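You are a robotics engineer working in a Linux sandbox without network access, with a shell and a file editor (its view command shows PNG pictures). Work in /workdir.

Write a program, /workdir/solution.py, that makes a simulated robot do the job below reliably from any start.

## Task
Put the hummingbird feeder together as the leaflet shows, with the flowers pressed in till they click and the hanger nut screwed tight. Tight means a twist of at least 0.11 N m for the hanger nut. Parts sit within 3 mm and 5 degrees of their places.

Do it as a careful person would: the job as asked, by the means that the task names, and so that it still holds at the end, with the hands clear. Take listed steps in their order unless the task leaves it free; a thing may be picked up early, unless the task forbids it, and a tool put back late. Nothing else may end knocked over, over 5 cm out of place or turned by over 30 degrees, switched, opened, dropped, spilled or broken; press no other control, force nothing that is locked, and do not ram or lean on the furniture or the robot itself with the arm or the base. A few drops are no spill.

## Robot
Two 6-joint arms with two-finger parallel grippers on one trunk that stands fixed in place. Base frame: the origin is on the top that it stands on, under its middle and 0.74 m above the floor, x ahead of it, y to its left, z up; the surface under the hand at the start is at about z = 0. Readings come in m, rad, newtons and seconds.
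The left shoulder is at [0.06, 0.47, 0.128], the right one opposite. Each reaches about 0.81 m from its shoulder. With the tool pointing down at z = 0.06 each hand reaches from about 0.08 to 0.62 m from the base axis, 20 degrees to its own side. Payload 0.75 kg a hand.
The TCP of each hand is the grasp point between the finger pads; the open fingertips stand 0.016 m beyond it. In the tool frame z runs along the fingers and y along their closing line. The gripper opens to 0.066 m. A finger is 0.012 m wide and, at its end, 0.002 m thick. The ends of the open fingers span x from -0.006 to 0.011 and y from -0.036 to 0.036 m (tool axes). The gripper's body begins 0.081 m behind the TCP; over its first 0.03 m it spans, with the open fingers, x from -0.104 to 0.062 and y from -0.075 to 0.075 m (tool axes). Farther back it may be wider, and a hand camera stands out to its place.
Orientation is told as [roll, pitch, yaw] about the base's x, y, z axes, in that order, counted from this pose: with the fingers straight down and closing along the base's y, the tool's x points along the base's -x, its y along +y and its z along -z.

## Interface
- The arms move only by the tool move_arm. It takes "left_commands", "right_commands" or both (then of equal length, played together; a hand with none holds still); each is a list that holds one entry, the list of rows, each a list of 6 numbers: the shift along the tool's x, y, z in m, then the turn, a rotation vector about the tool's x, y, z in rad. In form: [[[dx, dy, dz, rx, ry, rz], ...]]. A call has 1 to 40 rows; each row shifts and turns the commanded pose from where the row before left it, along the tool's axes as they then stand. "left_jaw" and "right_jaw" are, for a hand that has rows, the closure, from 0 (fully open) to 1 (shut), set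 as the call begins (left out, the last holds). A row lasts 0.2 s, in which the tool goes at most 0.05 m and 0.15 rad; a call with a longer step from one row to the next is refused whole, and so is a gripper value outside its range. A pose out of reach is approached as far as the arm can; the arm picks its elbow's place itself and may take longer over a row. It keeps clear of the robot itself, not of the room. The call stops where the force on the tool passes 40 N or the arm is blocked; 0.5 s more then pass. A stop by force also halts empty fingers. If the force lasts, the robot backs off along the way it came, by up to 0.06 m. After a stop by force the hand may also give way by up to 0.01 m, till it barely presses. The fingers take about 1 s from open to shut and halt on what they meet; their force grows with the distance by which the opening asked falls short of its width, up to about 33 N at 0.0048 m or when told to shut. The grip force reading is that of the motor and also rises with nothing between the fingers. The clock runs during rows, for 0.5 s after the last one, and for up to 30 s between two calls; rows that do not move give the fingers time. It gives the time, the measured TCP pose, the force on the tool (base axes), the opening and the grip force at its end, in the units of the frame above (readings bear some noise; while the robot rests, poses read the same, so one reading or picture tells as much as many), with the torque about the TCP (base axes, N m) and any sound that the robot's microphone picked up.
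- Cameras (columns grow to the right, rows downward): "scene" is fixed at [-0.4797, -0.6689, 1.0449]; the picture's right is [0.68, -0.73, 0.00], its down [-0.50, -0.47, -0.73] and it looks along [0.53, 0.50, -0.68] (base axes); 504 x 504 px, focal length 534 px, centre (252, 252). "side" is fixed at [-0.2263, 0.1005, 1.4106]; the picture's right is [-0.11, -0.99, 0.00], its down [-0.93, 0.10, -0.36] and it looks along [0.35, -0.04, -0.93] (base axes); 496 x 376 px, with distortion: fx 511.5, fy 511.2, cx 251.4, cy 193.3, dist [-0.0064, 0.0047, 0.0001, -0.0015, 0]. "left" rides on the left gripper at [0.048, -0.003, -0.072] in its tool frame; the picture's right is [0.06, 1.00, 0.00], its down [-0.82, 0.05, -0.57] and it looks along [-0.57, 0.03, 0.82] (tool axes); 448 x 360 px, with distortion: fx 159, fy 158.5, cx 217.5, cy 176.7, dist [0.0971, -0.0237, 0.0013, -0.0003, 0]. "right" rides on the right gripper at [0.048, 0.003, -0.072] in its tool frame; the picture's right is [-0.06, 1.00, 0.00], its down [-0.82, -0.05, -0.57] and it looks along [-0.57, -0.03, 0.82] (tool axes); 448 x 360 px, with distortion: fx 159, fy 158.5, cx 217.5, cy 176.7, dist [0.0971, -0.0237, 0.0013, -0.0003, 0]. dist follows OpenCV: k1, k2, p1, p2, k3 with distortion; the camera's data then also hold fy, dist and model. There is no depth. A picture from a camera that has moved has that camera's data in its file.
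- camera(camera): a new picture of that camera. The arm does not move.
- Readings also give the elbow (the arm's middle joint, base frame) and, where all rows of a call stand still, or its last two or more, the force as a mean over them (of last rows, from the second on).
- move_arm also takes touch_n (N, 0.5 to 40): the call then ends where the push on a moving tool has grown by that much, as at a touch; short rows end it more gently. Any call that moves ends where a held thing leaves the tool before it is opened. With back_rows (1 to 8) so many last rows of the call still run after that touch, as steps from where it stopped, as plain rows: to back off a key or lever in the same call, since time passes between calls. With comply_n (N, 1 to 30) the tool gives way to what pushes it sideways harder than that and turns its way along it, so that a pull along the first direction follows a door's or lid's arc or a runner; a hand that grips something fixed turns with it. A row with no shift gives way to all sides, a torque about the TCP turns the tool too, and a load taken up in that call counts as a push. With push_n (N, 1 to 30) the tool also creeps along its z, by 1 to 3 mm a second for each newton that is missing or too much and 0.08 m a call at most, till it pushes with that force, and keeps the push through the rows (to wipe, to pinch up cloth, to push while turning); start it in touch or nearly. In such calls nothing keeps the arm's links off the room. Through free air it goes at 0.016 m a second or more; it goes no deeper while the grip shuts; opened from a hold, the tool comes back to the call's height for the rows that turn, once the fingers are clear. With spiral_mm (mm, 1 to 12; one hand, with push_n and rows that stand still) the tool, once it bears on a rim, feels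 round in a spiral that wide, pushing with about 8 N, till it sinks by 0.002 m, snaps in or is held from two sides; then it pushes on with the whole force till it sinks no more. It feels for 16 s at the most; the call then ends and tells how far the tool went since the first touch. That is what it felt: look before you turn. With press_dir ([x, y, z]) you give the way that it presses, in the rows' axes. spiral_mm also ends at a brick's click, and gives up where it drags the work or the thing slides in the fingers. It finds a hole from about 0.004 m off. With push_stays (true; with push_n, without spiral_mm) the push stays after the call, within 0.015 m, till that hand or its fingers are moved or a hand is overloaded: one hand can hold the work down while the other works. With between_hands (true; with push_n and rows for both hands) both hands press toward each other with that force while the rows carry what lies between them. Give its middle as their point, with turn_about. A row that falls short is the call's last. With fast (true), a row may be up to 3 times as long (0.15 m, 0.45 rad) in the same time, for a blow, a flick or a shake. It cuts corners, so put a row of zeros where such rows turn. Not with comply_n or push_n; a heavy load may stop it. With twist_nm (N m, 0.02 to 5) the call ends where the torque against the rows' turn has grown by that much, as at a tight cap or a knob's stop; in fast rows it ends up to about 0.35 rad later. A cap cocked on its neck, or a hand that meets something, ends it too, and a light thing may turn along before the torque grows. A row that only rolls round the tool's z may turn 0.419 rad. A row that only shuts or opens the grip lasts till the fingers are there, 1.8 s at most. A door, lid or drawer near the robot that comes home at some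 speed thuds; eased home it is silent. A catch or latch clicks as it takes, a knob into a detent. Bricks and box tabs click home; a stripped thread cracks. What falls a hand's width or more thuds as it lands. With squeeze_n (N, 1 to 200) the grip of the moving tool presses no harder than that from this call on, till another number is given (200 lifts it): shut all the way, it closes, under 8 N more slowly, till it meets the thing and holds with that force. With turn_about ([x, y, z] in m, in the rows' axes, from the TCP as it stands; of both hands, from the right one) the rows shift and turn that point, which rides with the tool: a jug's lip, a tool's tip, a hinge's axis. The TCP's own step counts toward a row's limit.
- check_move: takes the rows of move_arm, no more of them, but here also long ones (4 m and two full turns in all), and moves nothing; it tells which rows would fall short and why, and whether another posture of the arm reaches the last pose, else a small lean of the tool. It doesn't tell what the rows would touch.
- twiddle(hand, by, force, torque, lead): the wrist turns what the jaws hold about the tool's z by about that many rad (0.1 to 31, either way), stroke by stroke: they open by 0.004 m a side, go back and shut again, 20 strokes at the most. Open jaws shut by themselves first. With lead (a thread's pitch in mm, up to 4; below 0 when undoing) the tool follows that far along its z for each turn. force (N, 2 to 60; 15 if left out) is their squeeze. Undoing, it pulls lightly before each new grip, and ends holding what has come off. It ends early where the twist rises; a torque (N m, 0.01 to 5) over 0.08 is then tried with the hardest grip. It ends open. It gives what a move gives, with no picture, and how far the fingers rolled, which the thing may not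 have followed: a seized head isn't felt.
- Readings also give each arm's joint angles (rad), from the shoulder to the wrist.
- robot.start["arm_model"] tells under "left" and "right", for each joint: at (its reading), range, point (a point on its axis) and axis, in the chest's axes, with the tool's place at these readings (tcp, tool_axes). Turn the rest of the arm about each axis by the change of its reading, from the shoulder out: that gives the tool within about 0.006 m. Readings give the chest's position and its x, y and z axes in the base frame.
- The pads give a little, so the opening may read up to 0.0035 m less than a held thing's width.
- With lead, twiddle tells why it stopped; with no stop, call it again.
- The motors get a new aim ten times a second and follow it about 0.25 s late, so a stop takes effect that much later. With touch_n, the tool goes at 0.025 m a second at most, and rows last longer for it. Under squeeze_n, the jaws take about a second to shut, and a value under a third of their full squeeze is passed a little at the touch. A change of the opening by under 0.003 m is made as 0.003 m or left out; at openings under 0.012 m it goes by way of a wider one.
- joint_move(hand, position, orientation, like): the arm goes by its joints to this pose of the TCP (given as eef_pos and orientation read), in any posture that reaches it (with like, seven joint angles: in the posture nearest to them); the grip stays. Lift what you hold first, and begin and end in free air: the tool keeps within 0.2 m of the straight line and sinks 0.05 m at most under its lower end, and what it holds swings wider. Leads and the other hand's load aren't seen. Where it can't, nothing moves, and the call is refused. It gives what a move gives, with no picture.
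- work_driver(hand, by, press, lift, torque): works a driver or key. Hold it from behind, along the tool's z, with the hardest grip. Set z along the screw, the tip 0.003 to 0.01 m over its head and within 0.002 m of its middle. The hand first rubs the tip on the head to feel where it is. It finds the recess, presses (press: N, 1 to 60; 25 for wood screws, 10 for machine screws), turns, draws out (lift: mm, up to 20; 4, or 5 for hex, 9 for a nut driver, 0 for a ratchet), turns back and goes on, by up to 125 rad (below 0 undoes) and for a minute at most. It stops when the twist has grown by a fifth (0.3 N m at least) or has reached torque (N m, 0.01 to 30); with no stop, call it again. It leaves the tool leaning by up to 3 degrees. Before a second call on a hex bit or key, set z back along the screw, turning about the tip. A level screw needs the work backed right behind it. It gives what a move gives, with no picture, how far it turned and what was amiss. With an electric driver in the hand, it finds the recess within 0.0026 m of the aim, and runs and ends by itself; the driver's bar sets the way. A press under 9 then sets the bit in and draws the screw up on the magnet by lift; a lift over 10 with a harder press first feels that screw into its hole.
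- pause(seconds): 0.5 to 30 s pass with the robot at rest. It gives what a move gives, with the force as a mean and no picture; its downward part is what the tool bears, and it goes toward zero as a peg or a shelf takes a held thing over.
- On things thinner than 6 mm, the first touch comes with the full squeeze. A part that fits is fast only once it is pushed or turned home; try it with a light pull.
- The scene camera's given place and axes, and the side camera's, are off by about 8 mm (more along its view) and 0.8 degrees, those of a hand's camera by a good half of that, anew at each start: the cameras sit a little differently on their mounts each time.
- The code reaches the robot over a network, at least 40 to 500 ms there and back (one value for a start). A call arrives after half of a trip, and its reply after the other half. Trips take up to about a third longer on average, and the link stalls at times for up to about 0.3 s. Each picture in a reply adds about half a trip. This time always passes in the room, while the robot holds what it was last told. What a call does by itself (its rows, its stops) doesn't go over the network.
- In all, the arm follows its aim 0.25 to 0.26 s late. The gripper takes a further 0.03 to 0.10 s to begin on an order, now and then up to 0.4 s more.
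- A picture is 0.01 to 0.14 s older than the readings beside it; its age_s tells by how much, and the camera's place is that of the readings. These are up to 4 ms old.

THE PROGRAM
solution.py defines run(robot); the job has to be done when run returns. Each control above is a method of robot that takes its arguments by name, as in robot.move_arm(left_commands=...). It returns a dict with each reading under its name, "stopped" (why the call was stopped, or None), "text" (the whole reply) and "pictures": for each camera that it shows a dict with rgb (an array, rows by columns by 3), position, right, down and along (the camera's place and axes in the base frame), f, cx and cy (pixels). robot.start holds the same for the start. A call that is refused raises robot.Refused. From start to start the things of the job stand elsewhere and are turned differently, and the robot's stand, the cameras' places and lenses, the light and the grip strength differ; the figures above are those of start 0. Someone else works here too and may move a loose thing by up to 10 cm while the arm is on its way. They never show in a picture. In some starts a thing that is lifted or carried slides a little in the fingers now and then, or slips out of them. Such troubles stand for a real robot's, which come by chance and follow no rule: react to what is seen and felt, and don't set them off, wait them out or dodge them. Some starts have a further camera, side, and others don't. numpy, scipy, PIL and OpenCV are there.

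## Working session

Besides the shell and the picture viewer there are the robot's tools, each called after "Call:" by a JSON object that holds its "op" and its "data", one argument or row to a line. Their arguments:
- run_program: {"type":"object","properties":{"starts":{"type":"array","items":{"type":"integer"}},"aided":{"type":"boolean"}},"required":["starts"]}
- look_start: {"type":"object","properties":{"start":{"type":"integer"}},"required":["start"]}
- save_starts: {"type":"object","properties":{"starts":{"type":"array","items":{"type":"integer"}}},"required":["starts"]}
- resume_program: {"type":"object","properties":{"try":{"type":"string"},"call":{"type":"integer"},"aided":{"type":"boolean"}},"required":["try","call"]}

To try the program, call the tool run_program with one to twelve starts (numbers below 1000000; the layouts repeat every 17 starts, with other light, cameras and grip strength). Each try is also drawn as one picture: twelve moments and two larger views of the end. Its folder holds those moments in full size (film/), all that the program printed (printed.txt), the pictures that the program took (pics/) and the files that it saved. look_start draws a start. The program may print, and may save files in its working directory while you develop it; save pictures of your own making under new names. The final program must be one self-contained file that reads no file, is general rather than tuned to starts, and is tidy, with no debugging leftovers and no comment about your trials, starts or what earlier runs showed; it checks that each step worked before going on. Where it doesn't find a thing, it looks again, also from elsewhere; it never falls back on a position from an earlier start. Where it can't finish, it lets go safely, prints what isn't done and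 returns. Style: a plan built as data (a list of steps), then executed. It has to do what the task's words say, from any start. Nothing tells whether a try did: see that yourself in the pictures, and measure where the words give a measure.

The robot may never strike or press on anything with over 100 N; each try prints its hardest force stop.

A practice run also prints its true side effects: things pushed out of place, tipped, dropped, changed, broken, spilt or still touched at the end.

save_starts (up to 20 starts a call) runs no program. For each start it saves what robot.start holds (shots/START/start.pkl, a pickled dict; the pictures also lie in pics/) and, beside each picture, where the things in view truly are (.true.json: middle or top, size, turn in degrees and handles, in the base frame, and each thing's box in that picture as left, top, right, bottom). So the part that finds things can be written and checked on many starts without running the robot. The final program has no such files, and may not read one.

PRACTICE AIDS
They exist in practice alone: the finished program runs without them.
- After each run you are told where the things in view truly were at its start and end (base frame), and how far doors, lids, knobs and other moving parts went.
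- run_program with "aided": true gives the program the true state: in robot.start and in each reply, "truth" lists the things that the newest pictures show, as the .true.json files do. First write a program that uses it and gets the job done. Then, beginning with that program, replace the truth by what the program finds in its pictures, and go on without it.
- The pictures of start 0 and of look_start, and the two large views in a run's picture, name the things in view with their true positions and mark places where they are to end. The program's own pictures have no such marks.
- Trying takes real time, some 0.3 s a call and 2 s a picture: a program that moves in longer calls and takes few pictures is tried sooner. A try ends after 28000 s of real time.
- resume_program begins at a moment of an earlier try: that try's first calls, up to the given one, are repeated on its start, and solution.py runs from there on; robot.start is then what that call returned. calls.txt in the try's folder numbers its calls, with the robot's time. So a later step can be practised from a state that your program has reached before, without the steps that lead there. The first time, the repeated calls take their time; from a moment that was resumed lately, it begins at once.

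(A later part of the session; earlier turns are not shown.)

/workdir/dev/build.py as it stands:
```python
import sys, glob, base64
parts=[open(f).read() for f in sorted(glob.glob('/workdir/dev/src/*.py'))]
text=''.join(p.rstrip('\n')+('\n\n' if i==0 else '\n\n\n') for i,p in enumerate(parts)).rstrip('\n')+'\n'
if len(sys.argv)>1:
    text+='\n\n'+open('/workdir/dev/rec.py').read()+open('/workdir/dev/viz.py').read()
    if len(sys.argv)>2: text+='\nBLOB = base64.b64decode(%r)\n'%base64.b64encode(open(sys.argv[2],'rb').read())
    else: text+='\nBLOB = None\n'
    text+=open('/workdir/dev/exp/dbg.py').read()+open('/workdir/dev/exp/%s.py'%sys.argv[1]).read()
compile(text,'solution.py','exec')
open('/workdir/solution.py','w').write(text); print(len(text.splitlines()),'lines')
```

```bash
cd /workdir/dev; python3 build.py; cd /workdir; python3 /tmp/lint.py; awk 'length>120' solution.py | head; grep -n -i -E "truth|debug|open\(|pickle|start [0-9]|trial" solution.py | head; cp -r dev/src dev/src_057; cp solution.py dev/final_057.py; wc solution.py
```

```text
2576 lines
1555     def open(self, opening=FULL_OPENING):
2159         arm.open(widest_opening(Space(self.world, arm.rig, [thing]), thing.kind, T))
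2191         arm.open(opening_for(thing.kind))
2441             arm.open(opening_for('nut'))
2501                 arm.open(min(max(arm.rig.opening + 0.012, opening_for(thing.kind) if thing else 0), FULL_OPENING))
2552         print(f'Setback: {setback}')
2573             print('Not done:', '; '.join(left.name for left in PLAN[k:] if left.needed))
2576     print(f'Not seen in place: {", ".join(astray)}' if astray else 'The feeder is put together.')
1555:    def open(self, opening=FULL_OPENING):
2159:        arm.open(widest_opening(Space(self.world, arm.rig, [thing]), thing.kind, T))
2191:        arm.open(opening_for(thing.kind))
2441:            arm.open(opening_for('nut'))
2501:                arm.open(min(max(arm.rig.opening + 0.012, opening_for(thing.kind) if thing else 0), FULL_OPENING))
  2576  15458 125260 solution.py
```

Call:
{"op": "run_program", "data": {
  "starts": [206,207,208,209,210,211,212,213,214,215,216,217],
  "aided": false
}}

```text
start 206: the program ran to its end; ended at 1233 s after 858 calls; force stops 0; side effects: none; picture: runs/057_start206/film.png
truly, at the start (base frame, m): feeder basin middle [0.287, 0.017, 0.097], turned -161.0 degrees; feeder cover middle [0.219, 0.345, 0.014], turned 105.0 degrees; nectar tube middle [0.16, 0.188, 0.043], turned -91.0 degrees; tube stopper middle [0.401, 0.265, 0.009], turned 75.0 degrees; rain shade middle [0.373, -0.202, 0.021], turned -177.0 degrees; ant moat middle [0.038, -0.301, 0.011], turned 105.0 degrees; feeding flower middle [0.302, -0.409, 0.013], turned -107.0 degrees; feeding flower middle [0.321, -0.49, 0.013], turned -35.0 degrees; feeding flower middle [0.122, -0.247, 0.013], turned -5.0 degrees; feeding flower middle [0.11, -0.328, 0.013], turned 92.0 degrees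; feeding flower middle [0.251, -0.498, 0.013], turned 71.0 degrees; hanger nut middle [0.238, -0.442, 0.014], turned -28.0 degrees; flower rack middle [0.21, -0.235, 0.011], turned -90.0 degrees; leaflet middle [0.595, 0.149, 0.133], turned -87.0 degrees
truly, at the end (base frame, m): feeder basin middle [0.284, 0.067, 0.097], turned -26.0 degrees; feeder cover middle [0.284, 0.069, 0.032], turned -101.0 degrees; nectar tube middle [0.284, 0.069, 0.073], turned -94.0 degrees; tube stopper middle [0.284, 0.069, 0.117], turned 22.0 degrees; rain shade middle [0.283, 0.069, 0.139], turned 171.0 degrees; ant moat middle [0.284, 0.069, 0.171], turned -20.0 degrees; feeding flower middle [0.29, 0.021, 0.033], turned 95.0 degrees; feeding flower middle [0.241, 0.048, 0.033], turned 157.0 degrees; feeding flower middle [0.307, 0.111, 0.033], turned 74.0 degrees; feeding flower middle [0.331, 0.06, 0.033], turned 35.0 degrees; feeding flower middle [0.251, 0.104, 0.033], turned -179.0 degrees; hanger nut middle [0.283, 0.068, 0.2], turned -77.0 degrees; flower rack middle [0.21, -0.235, 0.011], turned -90.0 degrees
The feeder is put together.

start 207: the program ran to its end; ended at 1142 s after 852 calls; force stops 0; side effects: none; picture: runs/057_start207/film.png
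truly, at the start (base frame, m): feeder basin middle [0.394, -0.064, 0.097], turned -75.0 degrees; feeder cover middle [0.167, 0.26, 0.014], turned -112.0 degrees; nectar tube middle [0.344, 0.299, 0.043], turned -81.0 degrees; tube stopper middle [0.355, 0.139, 0.009], turned 0.0 degrees; rain shade middle [0.53, -0.296, 0.021], turned -103.0 degrees; ant moat middle [0.063, -0.231, 0.011], turned 80.0 degrees; feeding flower middle [0.31, -0.394, 0.013], turned 168.0 degrees; feeding flower middle [0.321, -0.524, 0.013], turned -73.0 degrees; feeding flower middle [0.47, -0.444, 0.013], turned -168.0 degrees; feeding flower middle [0.205, -0.186, 0.013], turned 91.0 degrees; feeding flower middle [0.342, -0.327, 0.013], turned -167.0 degrees; hanger nut middle [0.412, -0.507, 0.014], turned -11.0 degrees; flower rack middle [0.26, -0.285, 0.011], turned -90.0 degrees; leaflet middle [0.651, 0.091, 0.133], turned -87.0 degrees
truly, at the end (base frame, m): feeder basin middle [0.367, -0.111, 0.097], turned 64.0 degrees; feeder cover middle [0.366, -0.112, 0.032], turned 139.0 degrees; nectar tube middle [0.365, -0.111, 0.073], turned -87.0 degrees; tube stopper middle [0.366, -0.111, 0.117], turned 37.0 degrees; rain shade middle [0.366, -0.112, 0.139], turned -91.0 degrees; ant moat middle [0.366, -0.112, 0.171], turned -34.0 degrees; feeding flower middle [0.413, -0.101, 0.033], turned -154.0 degrees; feeding flower middle [0.322, -0.093, 0.033], turned 25.0 degrees; feeding flower middle [0.334, -0.148, 0.033], turned -14.0 degrees; feeding flower middle [0.39, -0.153, 0.033], turned 48.0 degrees; feeding flower middle [0.37, -0.064, 0.033], turned -176.0 degrees; hanger nut middle [0.367, -0.112, 0.2], turned 34.0 degrees; flower rack middle [0.26, -0.285,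 0.011], turned -90.0 degrees
The feeder is put together.

start 208: the program ran to its end; ended at 1138 s after 840 calls; force stops 0; side effects: none; picture: runs/057_start208/film.png
truly, at the start (base frame, m): feeder basin middle [0.267, 0.026, 0.097], turned -89.0 degrees; feeder cover middle [0.205, 0.286, 0.014], turned 9.0 degrees; nectar tube middle [0.226, 0.453, 0.043], turned 165.0 degrees; tube stopper middle [0.344, 0.294, 0.009], turned -90.0 degrees; rain shade middle [0.557, -0.24, 0.021], turned -175.0 degrees; ant moat middle [0.435, -0.453, 0.011], turned 94.0 degrees; feeding flower middle [0.111, -0.286, 0.013], turned -57.0 degrees; feeding flower middle [0.136, -0.054, 0.013], turned 146.0 degrees; feeding flower middle [0.257, -0.14, 0.013], turned 54.0 degrees; feeding flower middle [0.196, -0.452, 0.013], turned -114.0 degrees; feeding flower middle [0.397, -0.14, 0.013], turned -94.0 degrees; hanger nut middle [0.303, -0.382, 0.014], turned -46.0 degrees; leaflet middle [0.539, 0.147, 0.133], turned -88.0 degrees; flower rack middle [0.287, -0.223, 0.011], turned -99.0 degrees
truly, at the end (base frame, m): feeder basin middle [0.258, 0.03, 0.097], turned -165.0 degrees; feeder cover middle [0.259, 0.03, 0.032], turned 51.0 degrees; nectar tube middle [0.259, 0.03, 0.073], turned 160.0 degrees; tube stopper middle [0.259, 0.03, 0.117], turned 40.0 degrees; rain shade middle [0.259, 0.03, 0.139], turned -150.0 degrees; ant moat middle [0.259, 0.03, 0.171], turned -165.0 degrees; feeding flower middle [0.272, -0.017, 0.033], turned 157.0 degrees; feeding flower middle [0.307, 0.027, 0.033], turned 80.0 degrees; feeding flower middle [0.222, 0.06, 0.033], turned 22.0 degrees; feeding flower middle [0.276, 0.074, 0.033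], turned -63.0 degrees; feeding flower middle [0.219, 0.003, 0.033], turned -38.0 degrees; hanger nut middle [0.259, 0.03, 0.2], turned 97.0 degrees; flower rack middle [0.287, -0.223, 0.011], turned -99.0 degrees
The feeder is put together.

start 209: the program ran to its end; ended at 1381 s after 907 calls; force stops 0; side effects: none; picture: runs/057_start209/film.png
truly, at the start (base frame, m): feeder basin middle [0.333, 0.029, 0.097], turned -98.0 degrees; feeder cover middle [0.197, 0.243, 0.014], turned 79.0 degrees; nectar tube middle [0.203, 0.453, 0.043], turned -178.0 degrees; tube stopper middle [0.345, 0.458, 0.009], turned -86.0 degrees; rain shade middle [0.496, -0.204, 0.021], turned 88.0 degrees; ant moat middle [0.343, -0.364, 0.011], turned -7.0 degrees; feeding flower middle [0.171, -0.364, 0.013], turned 55.0 degrees; feeding flower middle [0.183, -0.001, 0.013], turned 47.0 degrees; feeding flower middle [0.203, -0.225, 0.013], turned 35.0 degrees; feeding flower middle [0.193, -0.126, 0.013], turned 19.0 degrees; feeding flower middle [0.312, -0.218, 0.013], turned 41.0 degrees; hanger nut middle [0.247, -0.4, 0.014], turned 144.0 degrees; flower rack middle [0.26, -0.185, 0.011], turned -90.0 degrees; leaflet middle [0.619, 0.239, 0.133], turned -83.0 degrees
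truly, at the end (base frame, m): feeder basin middle [0.337, 0.072, 0.097], turned 74.0 degrees; feeder cover middle [0.337, 0.07, 0.032], turned -70.0 degrees; nectar tube middle [0.337, 0.07, 0.073], turned -148.0 degrees; tube stopper middle [0.336, 0.071, 0.117], turned -2.0 degrees; rain shade middle [0.336, 0.071, 0.139], turned 109.0 degrees; ant moat middle [0.336, 0.071, 0.171], turned -146.0 degrees; feeding flower middle [0.291, 0.084, 0.033], turned -163.0 degrees; feeding flower middle [0.31, 0.031, 0.033], turned -138.0 degrees; feeding flower middle [0.336, 0.118, 0.033], turned 130.0 degrees; feeding flower middle [0.382, 0.087, 0.033], turned -44.0 degrees; hanger nut middle [0.336, 0.071, 0.2], turned -73.0 degrees
The feeder is put together.

start 210: the program ran to its end; ended at 1411 s after 857 calls; force stops 0; side effects: none; picture: runs/057_start210/film.png
truly, at the start (base frame, m): feeder basin middle [0.251, -0.03, 0.097], turned -86.0 degrees; feeder cover middle [0.215, 0.181, 0.014], turned -88.0 degrees; nectar tube middle [0.045, 0.14, 0.043], turned 150.0 degrees; tube stopper middle [0.129, 0.339, 0.009], turned -43.0 degrees; rain shade middle [0.439, -0.259, 0.021], turned -99.0 degrees; ant moat middle [0.408, -0.395, 0.011], turned 24.0 degrees; feeding flower middle [0.119, -0.065, 0.013], turned -6.0 degrees; feeding flower middle [0.301, -0.405, 0.013], turned -70.0 degrees; feeding flower middle [0.066, -0.206, 0.013], turned 16.0 degrees; feeding flower middle [0.071, -0.318, 0.013], turned -64.0 degrees; feeding flower middle [0.308, -0.48, 0.013], turned 123.0 degrees; hanger nut middle [0.001, -0.305, 0.014], turned -3.0 degrees; leaflet middle [0.496, 0.145, 0.133], turned -91.0 degrees; flower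 rack middle [0.16, -0.235, 0.011], turned -90.0 degrees
truly, at the end (base frame, m): feeder basin middle [0.249, -0.032, 0.097], turned -89.0 degrees; feeder cover middle [0.248, -0.032, 0.032], turned -90.0 degrees; nectar tube middle [0.248, -0.032, 0.073], turned 171.0 degrees; tube stopper middle [0.249, -0.032, 0.117], turned 45.0 degrees; rain shade middle [0.248, -0.032, 0.139], turned -98.0 degrees; ant moat middle [0.249, -0.032, 0.171], turned 67.0 degrees; feeding flower middle [0.263, 0.013, 0.033], turned 23.0 degrees; feeding flower middle [0.209, -0.004, 0.033], turned -36.0 degrees; feeding flower middle [0.263, -0.078, 0.033], turned -35.0 degrees; feeding flower middle [0.209, -0.06, 0.033], turned 72.0 degrees; feeding flower middle [0.296, -0.032, 0.033], turned 74.0 degrees; hanger nut middle [0.249, -0.032, 0.2], turned 54.0 degrees; flower rack middle [0.16, -0.235, 0.011], turned -90.0 degrees
Setback: the right arm has no free way
The feeder is put together.

start 211: the program ran to its end; ended at 1141 s after 858 calls; force stops 0; side effects: none; picture: runs/057_start211/film.png
truly, at the start (base frame, m): feeder basin middle [0.37, 0.02, 0.097], turned -95.0 degrees; feeder cover middle [0.439, 0.382, 0.014], turned -1.0 degrees; nectar tube middle [0.398, 0.229, 0.043], turned -170.0 degrees; tube stopper middle [0.269, 0.39, 0.009], turned -156.0 degrees; rain shade middle [0.457, -0.182, 0.021], turned 89.0 degrees; ant moat middle [0.275, -0.33, 0.011], turned 90.0 degrees; feeding flower middle [0.12, -0.224, 0.013], turned 36.0 degrees; feeding flower middle [0.269, -0.254, 0.013], turned -105.0 degrees; feeding flower middle [0.217, -0.392, 0.013], turned -69.0 degrees; feeding flower middle [0.207, -0.002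, 0.013], turned -2.0 degrees; feeding flower middle [0.454, -0.316, 0.013], turned 66.0 degrees; hanger nut middle [0.346, -0.449, 0.014], turned -56.0 degrees; flower rack middle [0.202, -0.173, 0.011], turned -75.0 degrees; leaflet middle [0.644, 0.142, 0.133], turned -88.0 degrees
truly, at the end (base frame, m): feeder basin middle [0.329, 0.082, 0.097], turned -170.0 degrees; feeder cover middle [0.33, 0.081, 0.032], turned -100.0 degrees; nectar tube middle [0.33, 0.082, 0.073], turned 153.0 degrees; tube stopper middle [0.33, 0.083, 0.117], turned -51.0 degrees; rain shade middle [0.33, 0.083, 0.139], turned 74.0 degrees; ant moat middle [0.329, 0.082, 0.171], turned -27.0 degrees; feeding flower middle [0.352, 0.124, 0.033], turned 173.0 degrees; feeding flower middle [0.287, 0.06, 0.033], turned 88.0 degrees; feeding flower middle [0.337, 0.034, 0.033], turned -117.0 degrees; feeding flower middle [0.377, 0.073, 0.033], turned -46.0 degrees; feeding flower middle [0.297, 0.116, 0.033], turned -153.0 degrees; hanger nut middle [0.33, 0.082, 0.2], turned 111.0 degrees
The feeder is put together.

start 212: the program ran to its end; ended at 1293 s after 889 calls; force stops 0; side effects: none; picture: runs/057_start212/film.png
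truly, at the start (base frame, m): feeder basin middle [0.355, 0.059, 0.097], turned -90.0 degrees; feeder cover middle [0.251, 0.307, 0.014], turned -93.0 degrees; nectar tube middle [0.106, 0.314, 0.043], turned 65.0 degrees; tube stopper middle [0.448, 0.207, 0.009], turned -124.0 degrees; rain shade middle [0.512, -0.173, 0.021], turned -118.0 degrees; ant moat middle [0.473, -0.359, 0.011], turned 119.0 degrees; feeding flower middle [0.194, 0.053, 0.013], turned -4.0 degrees; feeding flower middle [0.481, 0.11, 0.013], turned 12.0 degrees; feeding flower middle [0.327, -0.165, 0.013], turned 76.0 degrees; feeding flower middle [0.219, -0.289, 0.013], turned 108.0 degrees; feeding flower middle [0.175, -0.175, 0.013], turned -100.0 degrees; hanger nut middle [0.303, -0.351, 0.014], turned -141.0 degrees; flower rack middle [0.207, -0.122, 0.011], turned -70.0 degrees; leaflet middle [0.64, 0.293, 0.133], turned -89.0 degrees
truly, at the end (base frame, m): feeder basin middle [0.356, 0.065, 0.097], turned 72.0 degrees; feeder cover middle [0.357, 0.064, 0.032], turned 71.0 degrees; nectar tube middle [0.356, 0.065, 0.073], turned 132.0 degrees; tube stopper middle [0.356, 0.065, 0.117], turned -155.0 degrees; rain shade middle [0.355, 0.065, 0.139], turned -119.0 degrees; ant moat middle [0.356, 0.065, 0.171], turned -134.0 degrees; feeding flower middle [0.402, 0.078, 0.033], turned -29.0 degrees; feeding flower middle [0.328, 0.026, 0.033], turned 160.0 degrees; feeding flower middle [0.357, 0.112, 0.033], turned -115.0 degrees; feeding flower middle [0.311, 0.08, 0.033], turned -42.0 degrees; feeding flower middle [0.384, 0.025, 0.033], turned 5.0 degrees; hanger nut middle [0.355, 0.064, 0.2], turned 104.0 degrees
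The feeder is put together.

start 213: the program ran to its end; ended at 1156 s after 880 calls; force stops 0; side effects: none; picture: runs/057_start213/film.png
truly, at the start (base frame, m): feeder basin middle [0.376, 0.133, 0.097], turned -90.0 degrees; feeder cover middle [0.228, 0.368, 0.014], turned 97.0 degrees; nectar tube middle [0.314, 0.544, 0.043], turned 180.0 degrees; tube stopper middle [0.363, 0.353, 0.009], turned -120.0 degrees; rain shade middle [0.53, -0.181, 0.021], turned -76.0 degrees; ant moat middle [0.507, -0.013, 0.011], turned -151.0 degrees; feeding flower middle [0.161, 0.04, 0.013], turned -85.0 degrees; feeding flower middle [0.261, -0.27, 0.013], turned -178.0 degrees; feeding flower middle [0.434, -0.028, 0.013], turned 174.0 degrees; feeding flower middle [0.153, -0.241, 0.013], turned 106.0 degrees; feeding flower middle [0.224, 0.093, 0.013], turned 57.0 degrees; hanger nut middle [0.429, -0.347, 0.014], turned -44.0 degrees; flower rack middle [0.227, -0.123, 0.011], turned -102.0 degrees; leaflet middle [0.657, 0.338, 0.133], turned -89.0 degrees
truly, at the end (base frame, m): feeder basin middle [0.37, 0.134, 0.097], turned 80.0 degrees; feeder cover middle [0.37, 0.132, 0.032], turned -67.0 degrees; nectar tube middle [0.37, 0.132, 0.073], turned -21.0 degrees; tube stopper middle [0.369, 0.132, 0.117], turned -144.0 degrees; rain shade middle [0.37, 0.132, 0.139], turned -78.0 degrees; ant moat middle [0.37, 0.132, 0.171], turned -169.0 degrees; feeding flower middle [0.414, 0.151, 0.033], turned -53.0 degrees; feeding flower middle [0.401, 0.096, 0.033], turned 0.0 degrees; feeding flower middle [0.366, 0.18, 0.033], turned -144.0 degrees; feeding flower middle [0.323, 0.143, 0.033], turned -86.0 degrees; feeding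 flower middle [0.345, 0.091, 0.033], turned -112.0 degrees; hanger nut middle [0.369, 0.133, 0.2], turned 124.0 degrees
The feeder is put together.

start 214: the program ran to its end; ended at 1163 s after 875 calls; force stops 0; side effects: none; picture: runs/057_start214/film.png
truly, at the start (base frame, m): feeder basin middle [0.351, 0.037, 0.097], turned -99.0 degrees; feeder cover middle [0.224, 0.286, 0.014], turned -3.0 degrees; nectar tube middle [0.475, 0.333, 0.043], turned 176.0 degrees; tube stopper middle [0.325, 0.453, 0.009], turned 12.0 degrees; rain shade middle [0.392, -0.18, 0.021], turned 95.0 degrees; ant moat middle [0.168, -0.344, 0.011], turned 53.0 degrees; feeding flower middle [0.177, 0.173, 0.013], turned 7.0 degrees; feeding flower middle [0.201, -0.414, 0.013], turned 99.0 degrees; feeding flower middle [0.209, -0.074, 0.013], turned -24.0 degrees; feeding flower middle [0.27, -0.421, 0.013], turned 92.0 degrees; feeding flower middle [0.511, -0.109, 0.013], turned -74.0 degrees; hanger nut middle [0.096, -0.282, 0.014], turned 108.0 degrees; flower rack middle [0.26, -0.185, 0.011], turned -90.0 degrees; leaflet middle [0.63, 0.159, 0.133], turned -92.0 degrees
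truly, at the end (base frame, m): feeder basin middle [0.352, 0.087, 0.097], turned 75.0 degrees; feeder cover middle [0.353, 0.086, 0.032], turned -69.0 degrees; nectar tube middle [0.353, 0.086, 0.073], turned 116.0 degrees; tube stopper middle [0.352, 0.085, 0.117], turned 109.0 degrees; rain shade middle [0.352, 0.085, 0.139], turned 83.0 degrees; ant moat middle [0.352, 0.085, 0.171], turned -120.0 degrees; feeding flower middle [0.327, 0.046, 0.033], turned -159.0 degrees; feeding flower middle [0.307, 0.099, 0.033], turned -77.0 degrees; feeding flower middle [0.398, 0.103, 0.033], turned 165.0 degrees; feeding flower middle [0.383, 0.049, 0.033], turned 92.0 degrees; feeding flower middle [0.351, 0.134, 0.033], turned 118.0 degrees; hanger nut middle [0.352, 0.086, 0.2], turned 110.0 degrees
The feeder is put together.

start 215: the program ran to its end; ended at 1448 s after 851 calls; force stops 0; side effects: none; picture: runs/057_start215/film.png
truly, at the start (base frame, m): feeder basin middle [0.38, 0.022, 0.097], turned -97.0 degrees; feeder cover middle [0.17, 0.227, 0.014], turned -75.0 degrees; nectar tube middle [0.37, 0.271, 0.043], turned 50.0 degrees; tube stopper middle [0.328, 0.411, 0.009], turned 78.0 degrees; rain shade middle [0.562, -0.252, 0.021], turned 12.0 degrees; ant moat middle [0.364, -0.324, 0.011], turned -164.0 degrees; feeding flower middle [0.225, 0.063, 0.013], turned -82.0 degrees; feeding flower middle [0.349, -0.201, 0.013], turned -49.0 degrees; feeding flower middle [0.187, -0.171, 0.013], turned 50.0 degrees; feeding flower middle [0.307, -0.451, 0.013], turned -21.0 degrees; feeding flower middle [0.17, -0.269, 0.009], turned -9.0 degrees; hanger nut middle [0.067, -0.282, 0.014], turned -93.0 degrees;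 flower rack middle [0.253, -0.206, 0.011], turned -89.0 degrees; leaflet middle [0.624, 0.231, 0.133], turned -86.0 degrees
truly, at the end (base frame, m): feeder basin middle [0.374, 0.128, 0.097], turned 66.0 degrees; feeder cover middle [0.374, 0.128, 0.032], turned 136.0 degrees; nectar tube middle [0.375, 0.127, 0.073], turned 23.0 degrees; tube stopper middle [0.374, 0.127, 0.117], turned -89.0 degrees; rain shade middle [0.374, 0.127, 0.139], turned 24.0 degrees; ant moat middle [0.374, 0.127, 0.171], turned -2.0 degrees; feeding flower middle [0.341, 0.093, 0.033], turned 92.0 degrees; feeding flower middle [0.381, 0.175, 0.033], turned 119.0 degrees; feeding flower middle [0.422, 0.136, 0.033], turned 47.0 degrees; feeding flower middle [0.331, 0.149, 0.033], turned -134.0 degrees; feeding flower middle [0.397, 0.085, 0.033], turned -75.0 degrees; hanger nut middle [0.373, 0.127, 0.2], turned 114.0 degrees
The feeder is put together.

start 216: the program ran to its end; ended at 1124 s after 850 calls; force stops 0; side effects: none; picture: runs/057_start216/film.png
truly, at the start (base frame, m): feeder basin middle [0.4, 0.06, 0.097], turned -104.0 degrees; feeder cover middle [0.197, 0.31, 0.014], turned -155.0 degrees; nectar tube middle [0.224, 0.071, 0.043], turned 76.0 degrees; tube stopper middle [0.363, 0.341, 0.009], turned 127.0 degrees; rain shade middle [0.415, -0.203, 0.021], turned -41.0 degrees; ant moat middle [0.313, -0.451, 0.011], turned -22.0 degrees; feeding flower middle [0.244, 0.164, 0.013], turned -105.0 degrees; feeding flower middle [0.207, -0.016, 0.013], turned 67.0 degrees; feeding flower middle [0.241, -0.43, 0.013], turned -53.0 degrees; feeding flower middle [0.467, -0.358, 0.013], turned 51.0 degrees; feeding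 flower middle [0.325, -0.383, 0.013], turned -2.0 degrees; hanger nut middle [0.179, -0.204, 0.014], turned 167.0 degrees; flower rack middle [0.26, -0.185, 0.011], turned -90.0 degrees; leaflet middle [0.637, 0.261, 0.133], turned -89.0 degrees
truly, at the end (base frame, m): feeder basin middle [0.389, 0.123, 0.097], turned 63.0 degrees; feeder cover middle [0.388, 0.121, 0.032], turned 67.0 degrees; nectar tube middle [0.388, 0.122, 0.073], turned 24.0 degrees; tube stopper middle [0.387, 0.122, 0.117], turned 84.0 degrees; rain shade middle [0.388, 0.122, 0.139], turned -60.0 degrees; ant moat middle [0.388, 0.121, 0.171], turned 146.0 degrees; feeding flower middle [0.357, 0.085, 0.033], turned 95.0 degrees; feeding flower middle [0.435, 0.132, 0.033], turned 85.0 degrees; feeding flower middle [0.344, 0.14, 0.033], turned 131.0 degrees; feeding flower middle [0.393, 0.169, 0.033], turned -119.0 degrees; feeding flower middle [0.413, 0.08, 0.033], turned 23.0 degrees; hanger nut middle [0.388, 0.122, 0.2], turned 117.0 degrees
The feeder is put together.

start 217: the program ran to its end; ended at 1345 s after 895 calls; force stops 0; side effects: none; picture: runs/057_start217/film.png
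truly, at the start (base frame, m): feeder basin middle [0.336, -0.05, 0.097], turned -88.0 degrees; feeder cover middle [0.241, 0.206, 0.014], turned -178.0 degrees; nectar tube middle [0.371, 0.099, 0.043], turned -129.0 degrees; tube stopper middle [0.328, 0.406, 0.009], turned -105.0 degrees; rain shade middle [0.375, -0.288, 0.021], turned -172.0 degrees; ant moat middle [0.2, -0.508, 0.011], turned 71.0 degrees; feeding flower middle [0.204, -0.391, 0.013], turned -120.0 degrees; feeding flower middle [0.175, 0.014, 0.013], turned -40.0 degrees; feeding flower middle [0.383, -0.463, 0.013], turned -60.0 degrees; feeding flower middle [0.118, -0.357, 0.013], turned 74.0 degrees; feeding flower middle [0.269, -0.45, 0.013], turned -23.0 degrees; hanger nut middle [0.196, -0.088, 0.014], turned 96.0 degrees; leaflet middle [0.56, 0.065, 0.133], turned -89.0 degrees; flower rack middle [0.21, -0.235, 0.011], turned -90.0 degrees
truly, at the end (base frame, m): feeder basin middle [0.342, -0.083, 0.097], turned 47.0 degrees; feeder cover middle [0.342, -0.084, 0.032], turned 47.0 degrees; nectar tube middle [0.342, -0.083, 0.073], turned -167.0 degrees; tube stopper middle [0.342, -0.084, 0.117], turned -135.0 degrees; rain shade middle [0.342, -0.084, 0.139], turned -176.0 degrees; ant moat middle [0.342, -0.084, 0.171], turned -18.0 degrees; feeding flower middle [0.362, -0.04, 0.033], turned -29.0 degrees; feeding flower middle [0.352, -0.131, 0.033], turned -126.0 degrees; feeding flower middle [0.307, -0.051, 0.033], turned 29.0 degrees; feeding flower middle [0.39, -0.089, 0.033], turned -19.0 degrees; feeding flower middle [0.3, -0.108, 0.033], turned 138.0 degrees; hanger nut middle [0.341, -0.084, 0.2], turned 34.0 degrees; flower rack middle [0.21, -0.235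, 0.011], turned -90.0 degrees
The feeder is put together.
```

View /workdir/runs/057_start209/film.png

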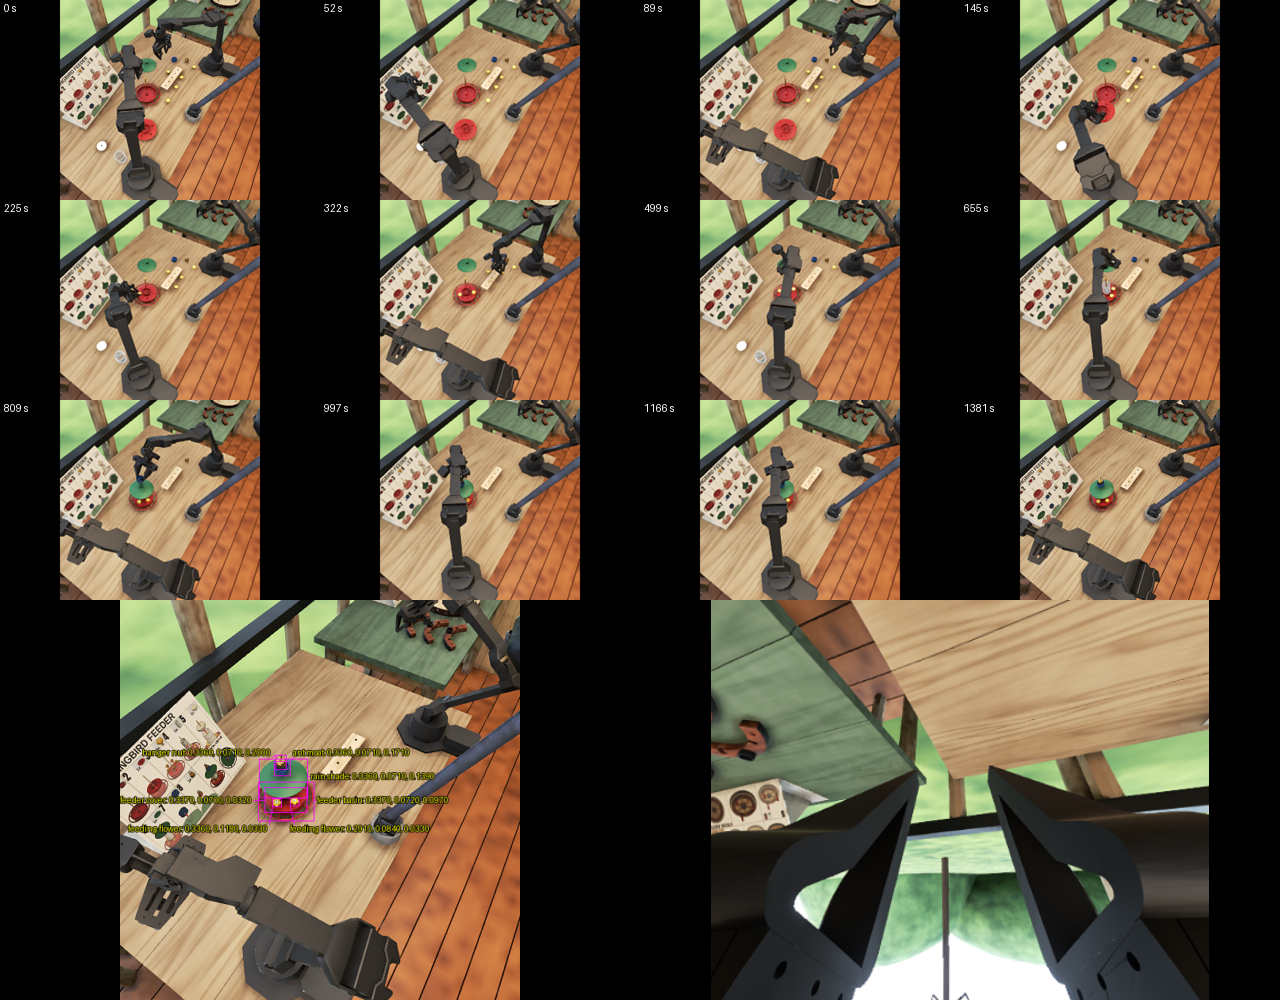

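```bash
cd /workdir/runs/057_start209; ls; ls film; ls pics | tail -8; for r in ../057_start*; do echo $r $(grep -i -c -E "snap|click" $r/calls.txt) $(grep -i -E "hardest" $r/printed.txt | head -1); done; tail -5 calls.txt | cut -c1-200
```

```text
calls.txt
film
film.png
pics
printed.txt
solution.py
00_0s.png
01_52s.png
02_89s.png
03_145s.png
04_225s.png
05_322s.png
06_499s.png
07_655s.png
08_809s.png
09_997s.png
10_1166s.png
11_1381s.png
936_left.json
936_left.png
960_left.json
960_left.png
965_left.json
965_left.png
969_left.json
969_left.png
../057_start206 0
../057_start207 0
../057_start208 0
../057_start209 0
../057_start210 0
../057_start211 0
../057_start212 0
../057_start213 0
../057_start214 0
../057_start215 0
../057_start216 0
../057_start217 0
903 1368.1 s move_arm
904 1370.6 s move_arm
905 1371.6 s move_arm
906 1371.8 s camera
907 1381.0 s move_arm
```

```bash
cd /workdir/runs/057_start209; python3 - <<'EOF'
import glob,cv2,json,numpy as np
fs=sorted(glob.glob('pics/*.png'))
print(len(fs),[f[5:-4] for f in fs[-48:]])
pick=fs[-44:-20:2]
ims=[]
for f in pick:
    im=cv2.imread(f); im=cv2.resize(im,(448,360)); cv2.putText(im,f[5:-4],(4,16),0,.6,(255,255,255),2); ims.append(im)
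cv2.imwrite('/tmp/a.png',np.vstack([np.hstack(ims[k:k+4]) for k in range(0,12,4)]))
EOF
```

```text
110 ['423_left', '428_left', '432_left', '456_left', '461_right', '467_right', '470_right', '474_right', '501_right', '504_right', '513_right', '519_right', '522_right', '529_right', '532_right', '536_right', '553_right', '556_right', '560_right', '568_right', '571_right', '580_right', '584_right', '592_right', '596_right', '603_right', '609_left', '622_left', '626_left', '629_left', '651_left', '660_left', '674_left', '689_left', '701_left', '716_left', '725_left', '738_left', '749_left', '761_left', '773_left', '784_left', '834_left', '885_left', '936_left', '960_left', '965_left', '969_left']
```

View /tmp/a.png

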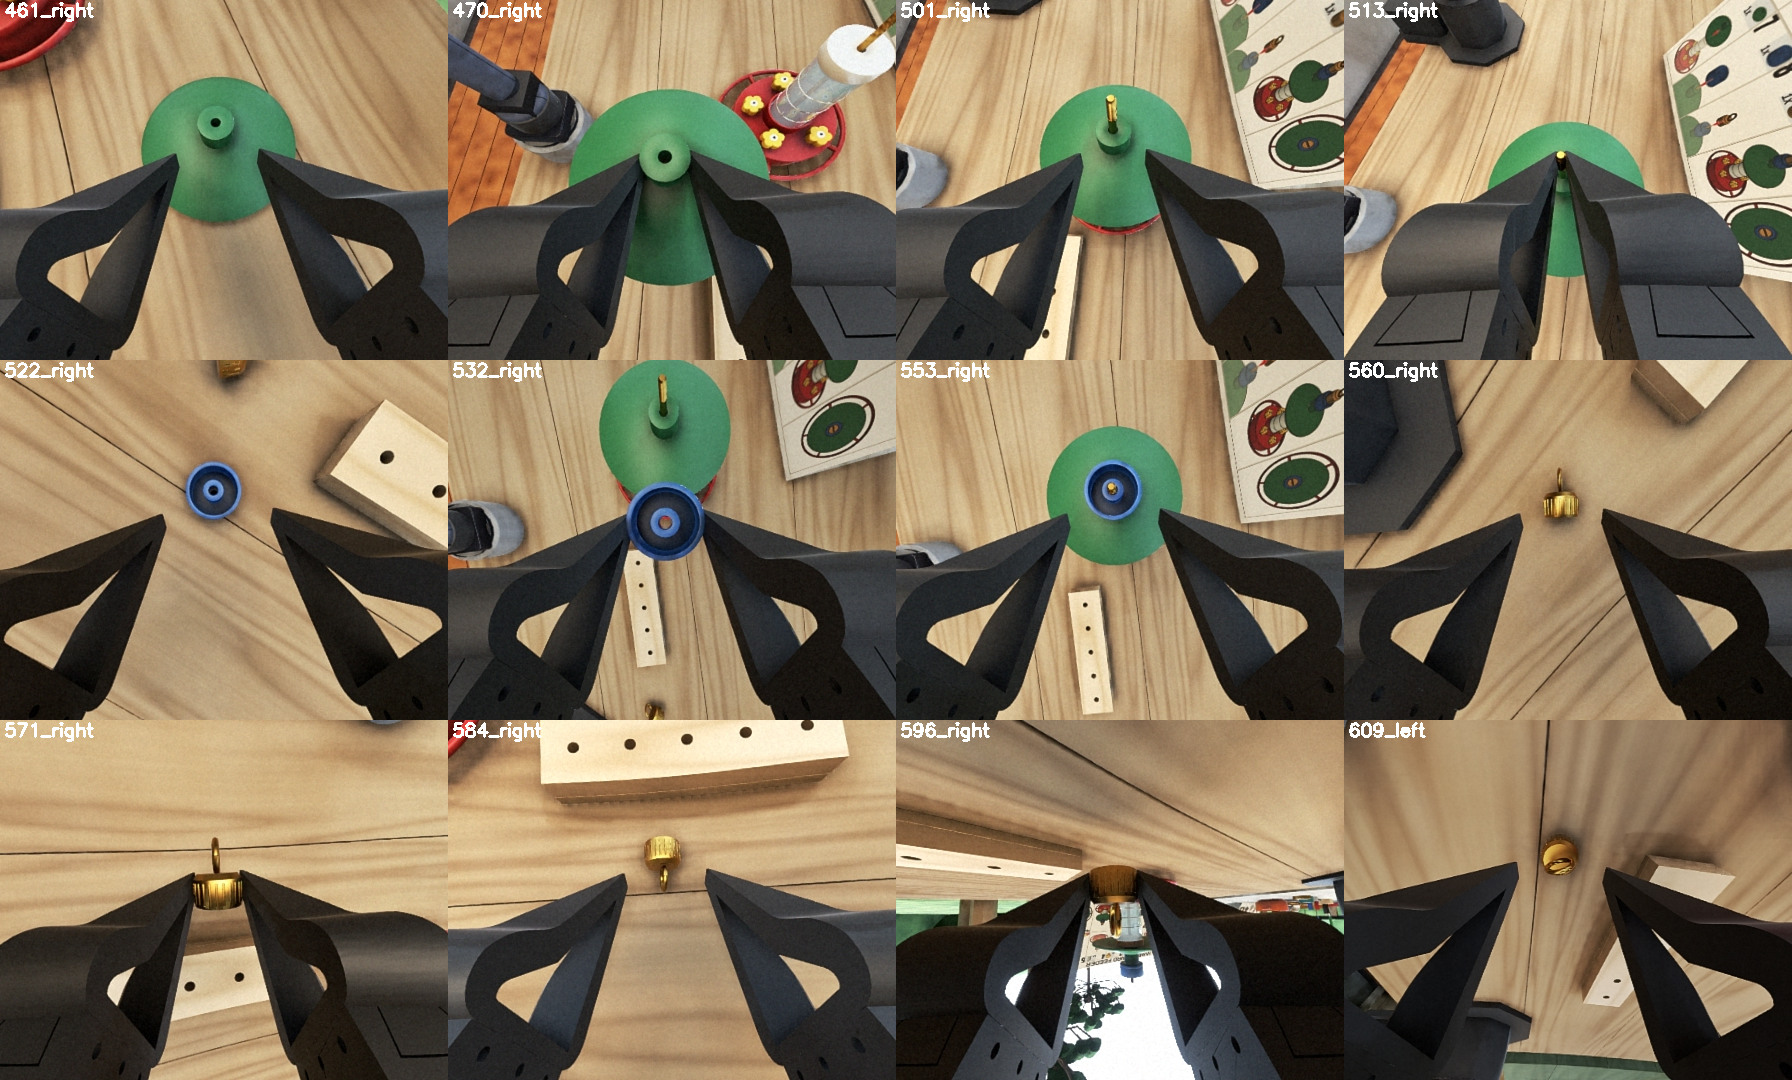

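```bash
cd /workdir/runs/057_start209; python3 - <<'EOF'
import glob,cv2,json,numpy as np
fs=sorted(glob.glob('pics/*.png'))
pick=fs[-56:-48]+fs[-2:]+fs[-48:-46]
ims=[]
for f in pick:
    im=cv2.imread(f); im=cv2.resize(im,(448,360)); cv2.putText(im,f[5:-4],(4,16),0,.6,(255,255,255),2); ims.append(im)
cv2.imwrite('/tmp/a.png',np.vstack([np.hstack(ims[k:k+4]) for k in range(0,12,4)]))
EOF
```

```text
(no output)
```

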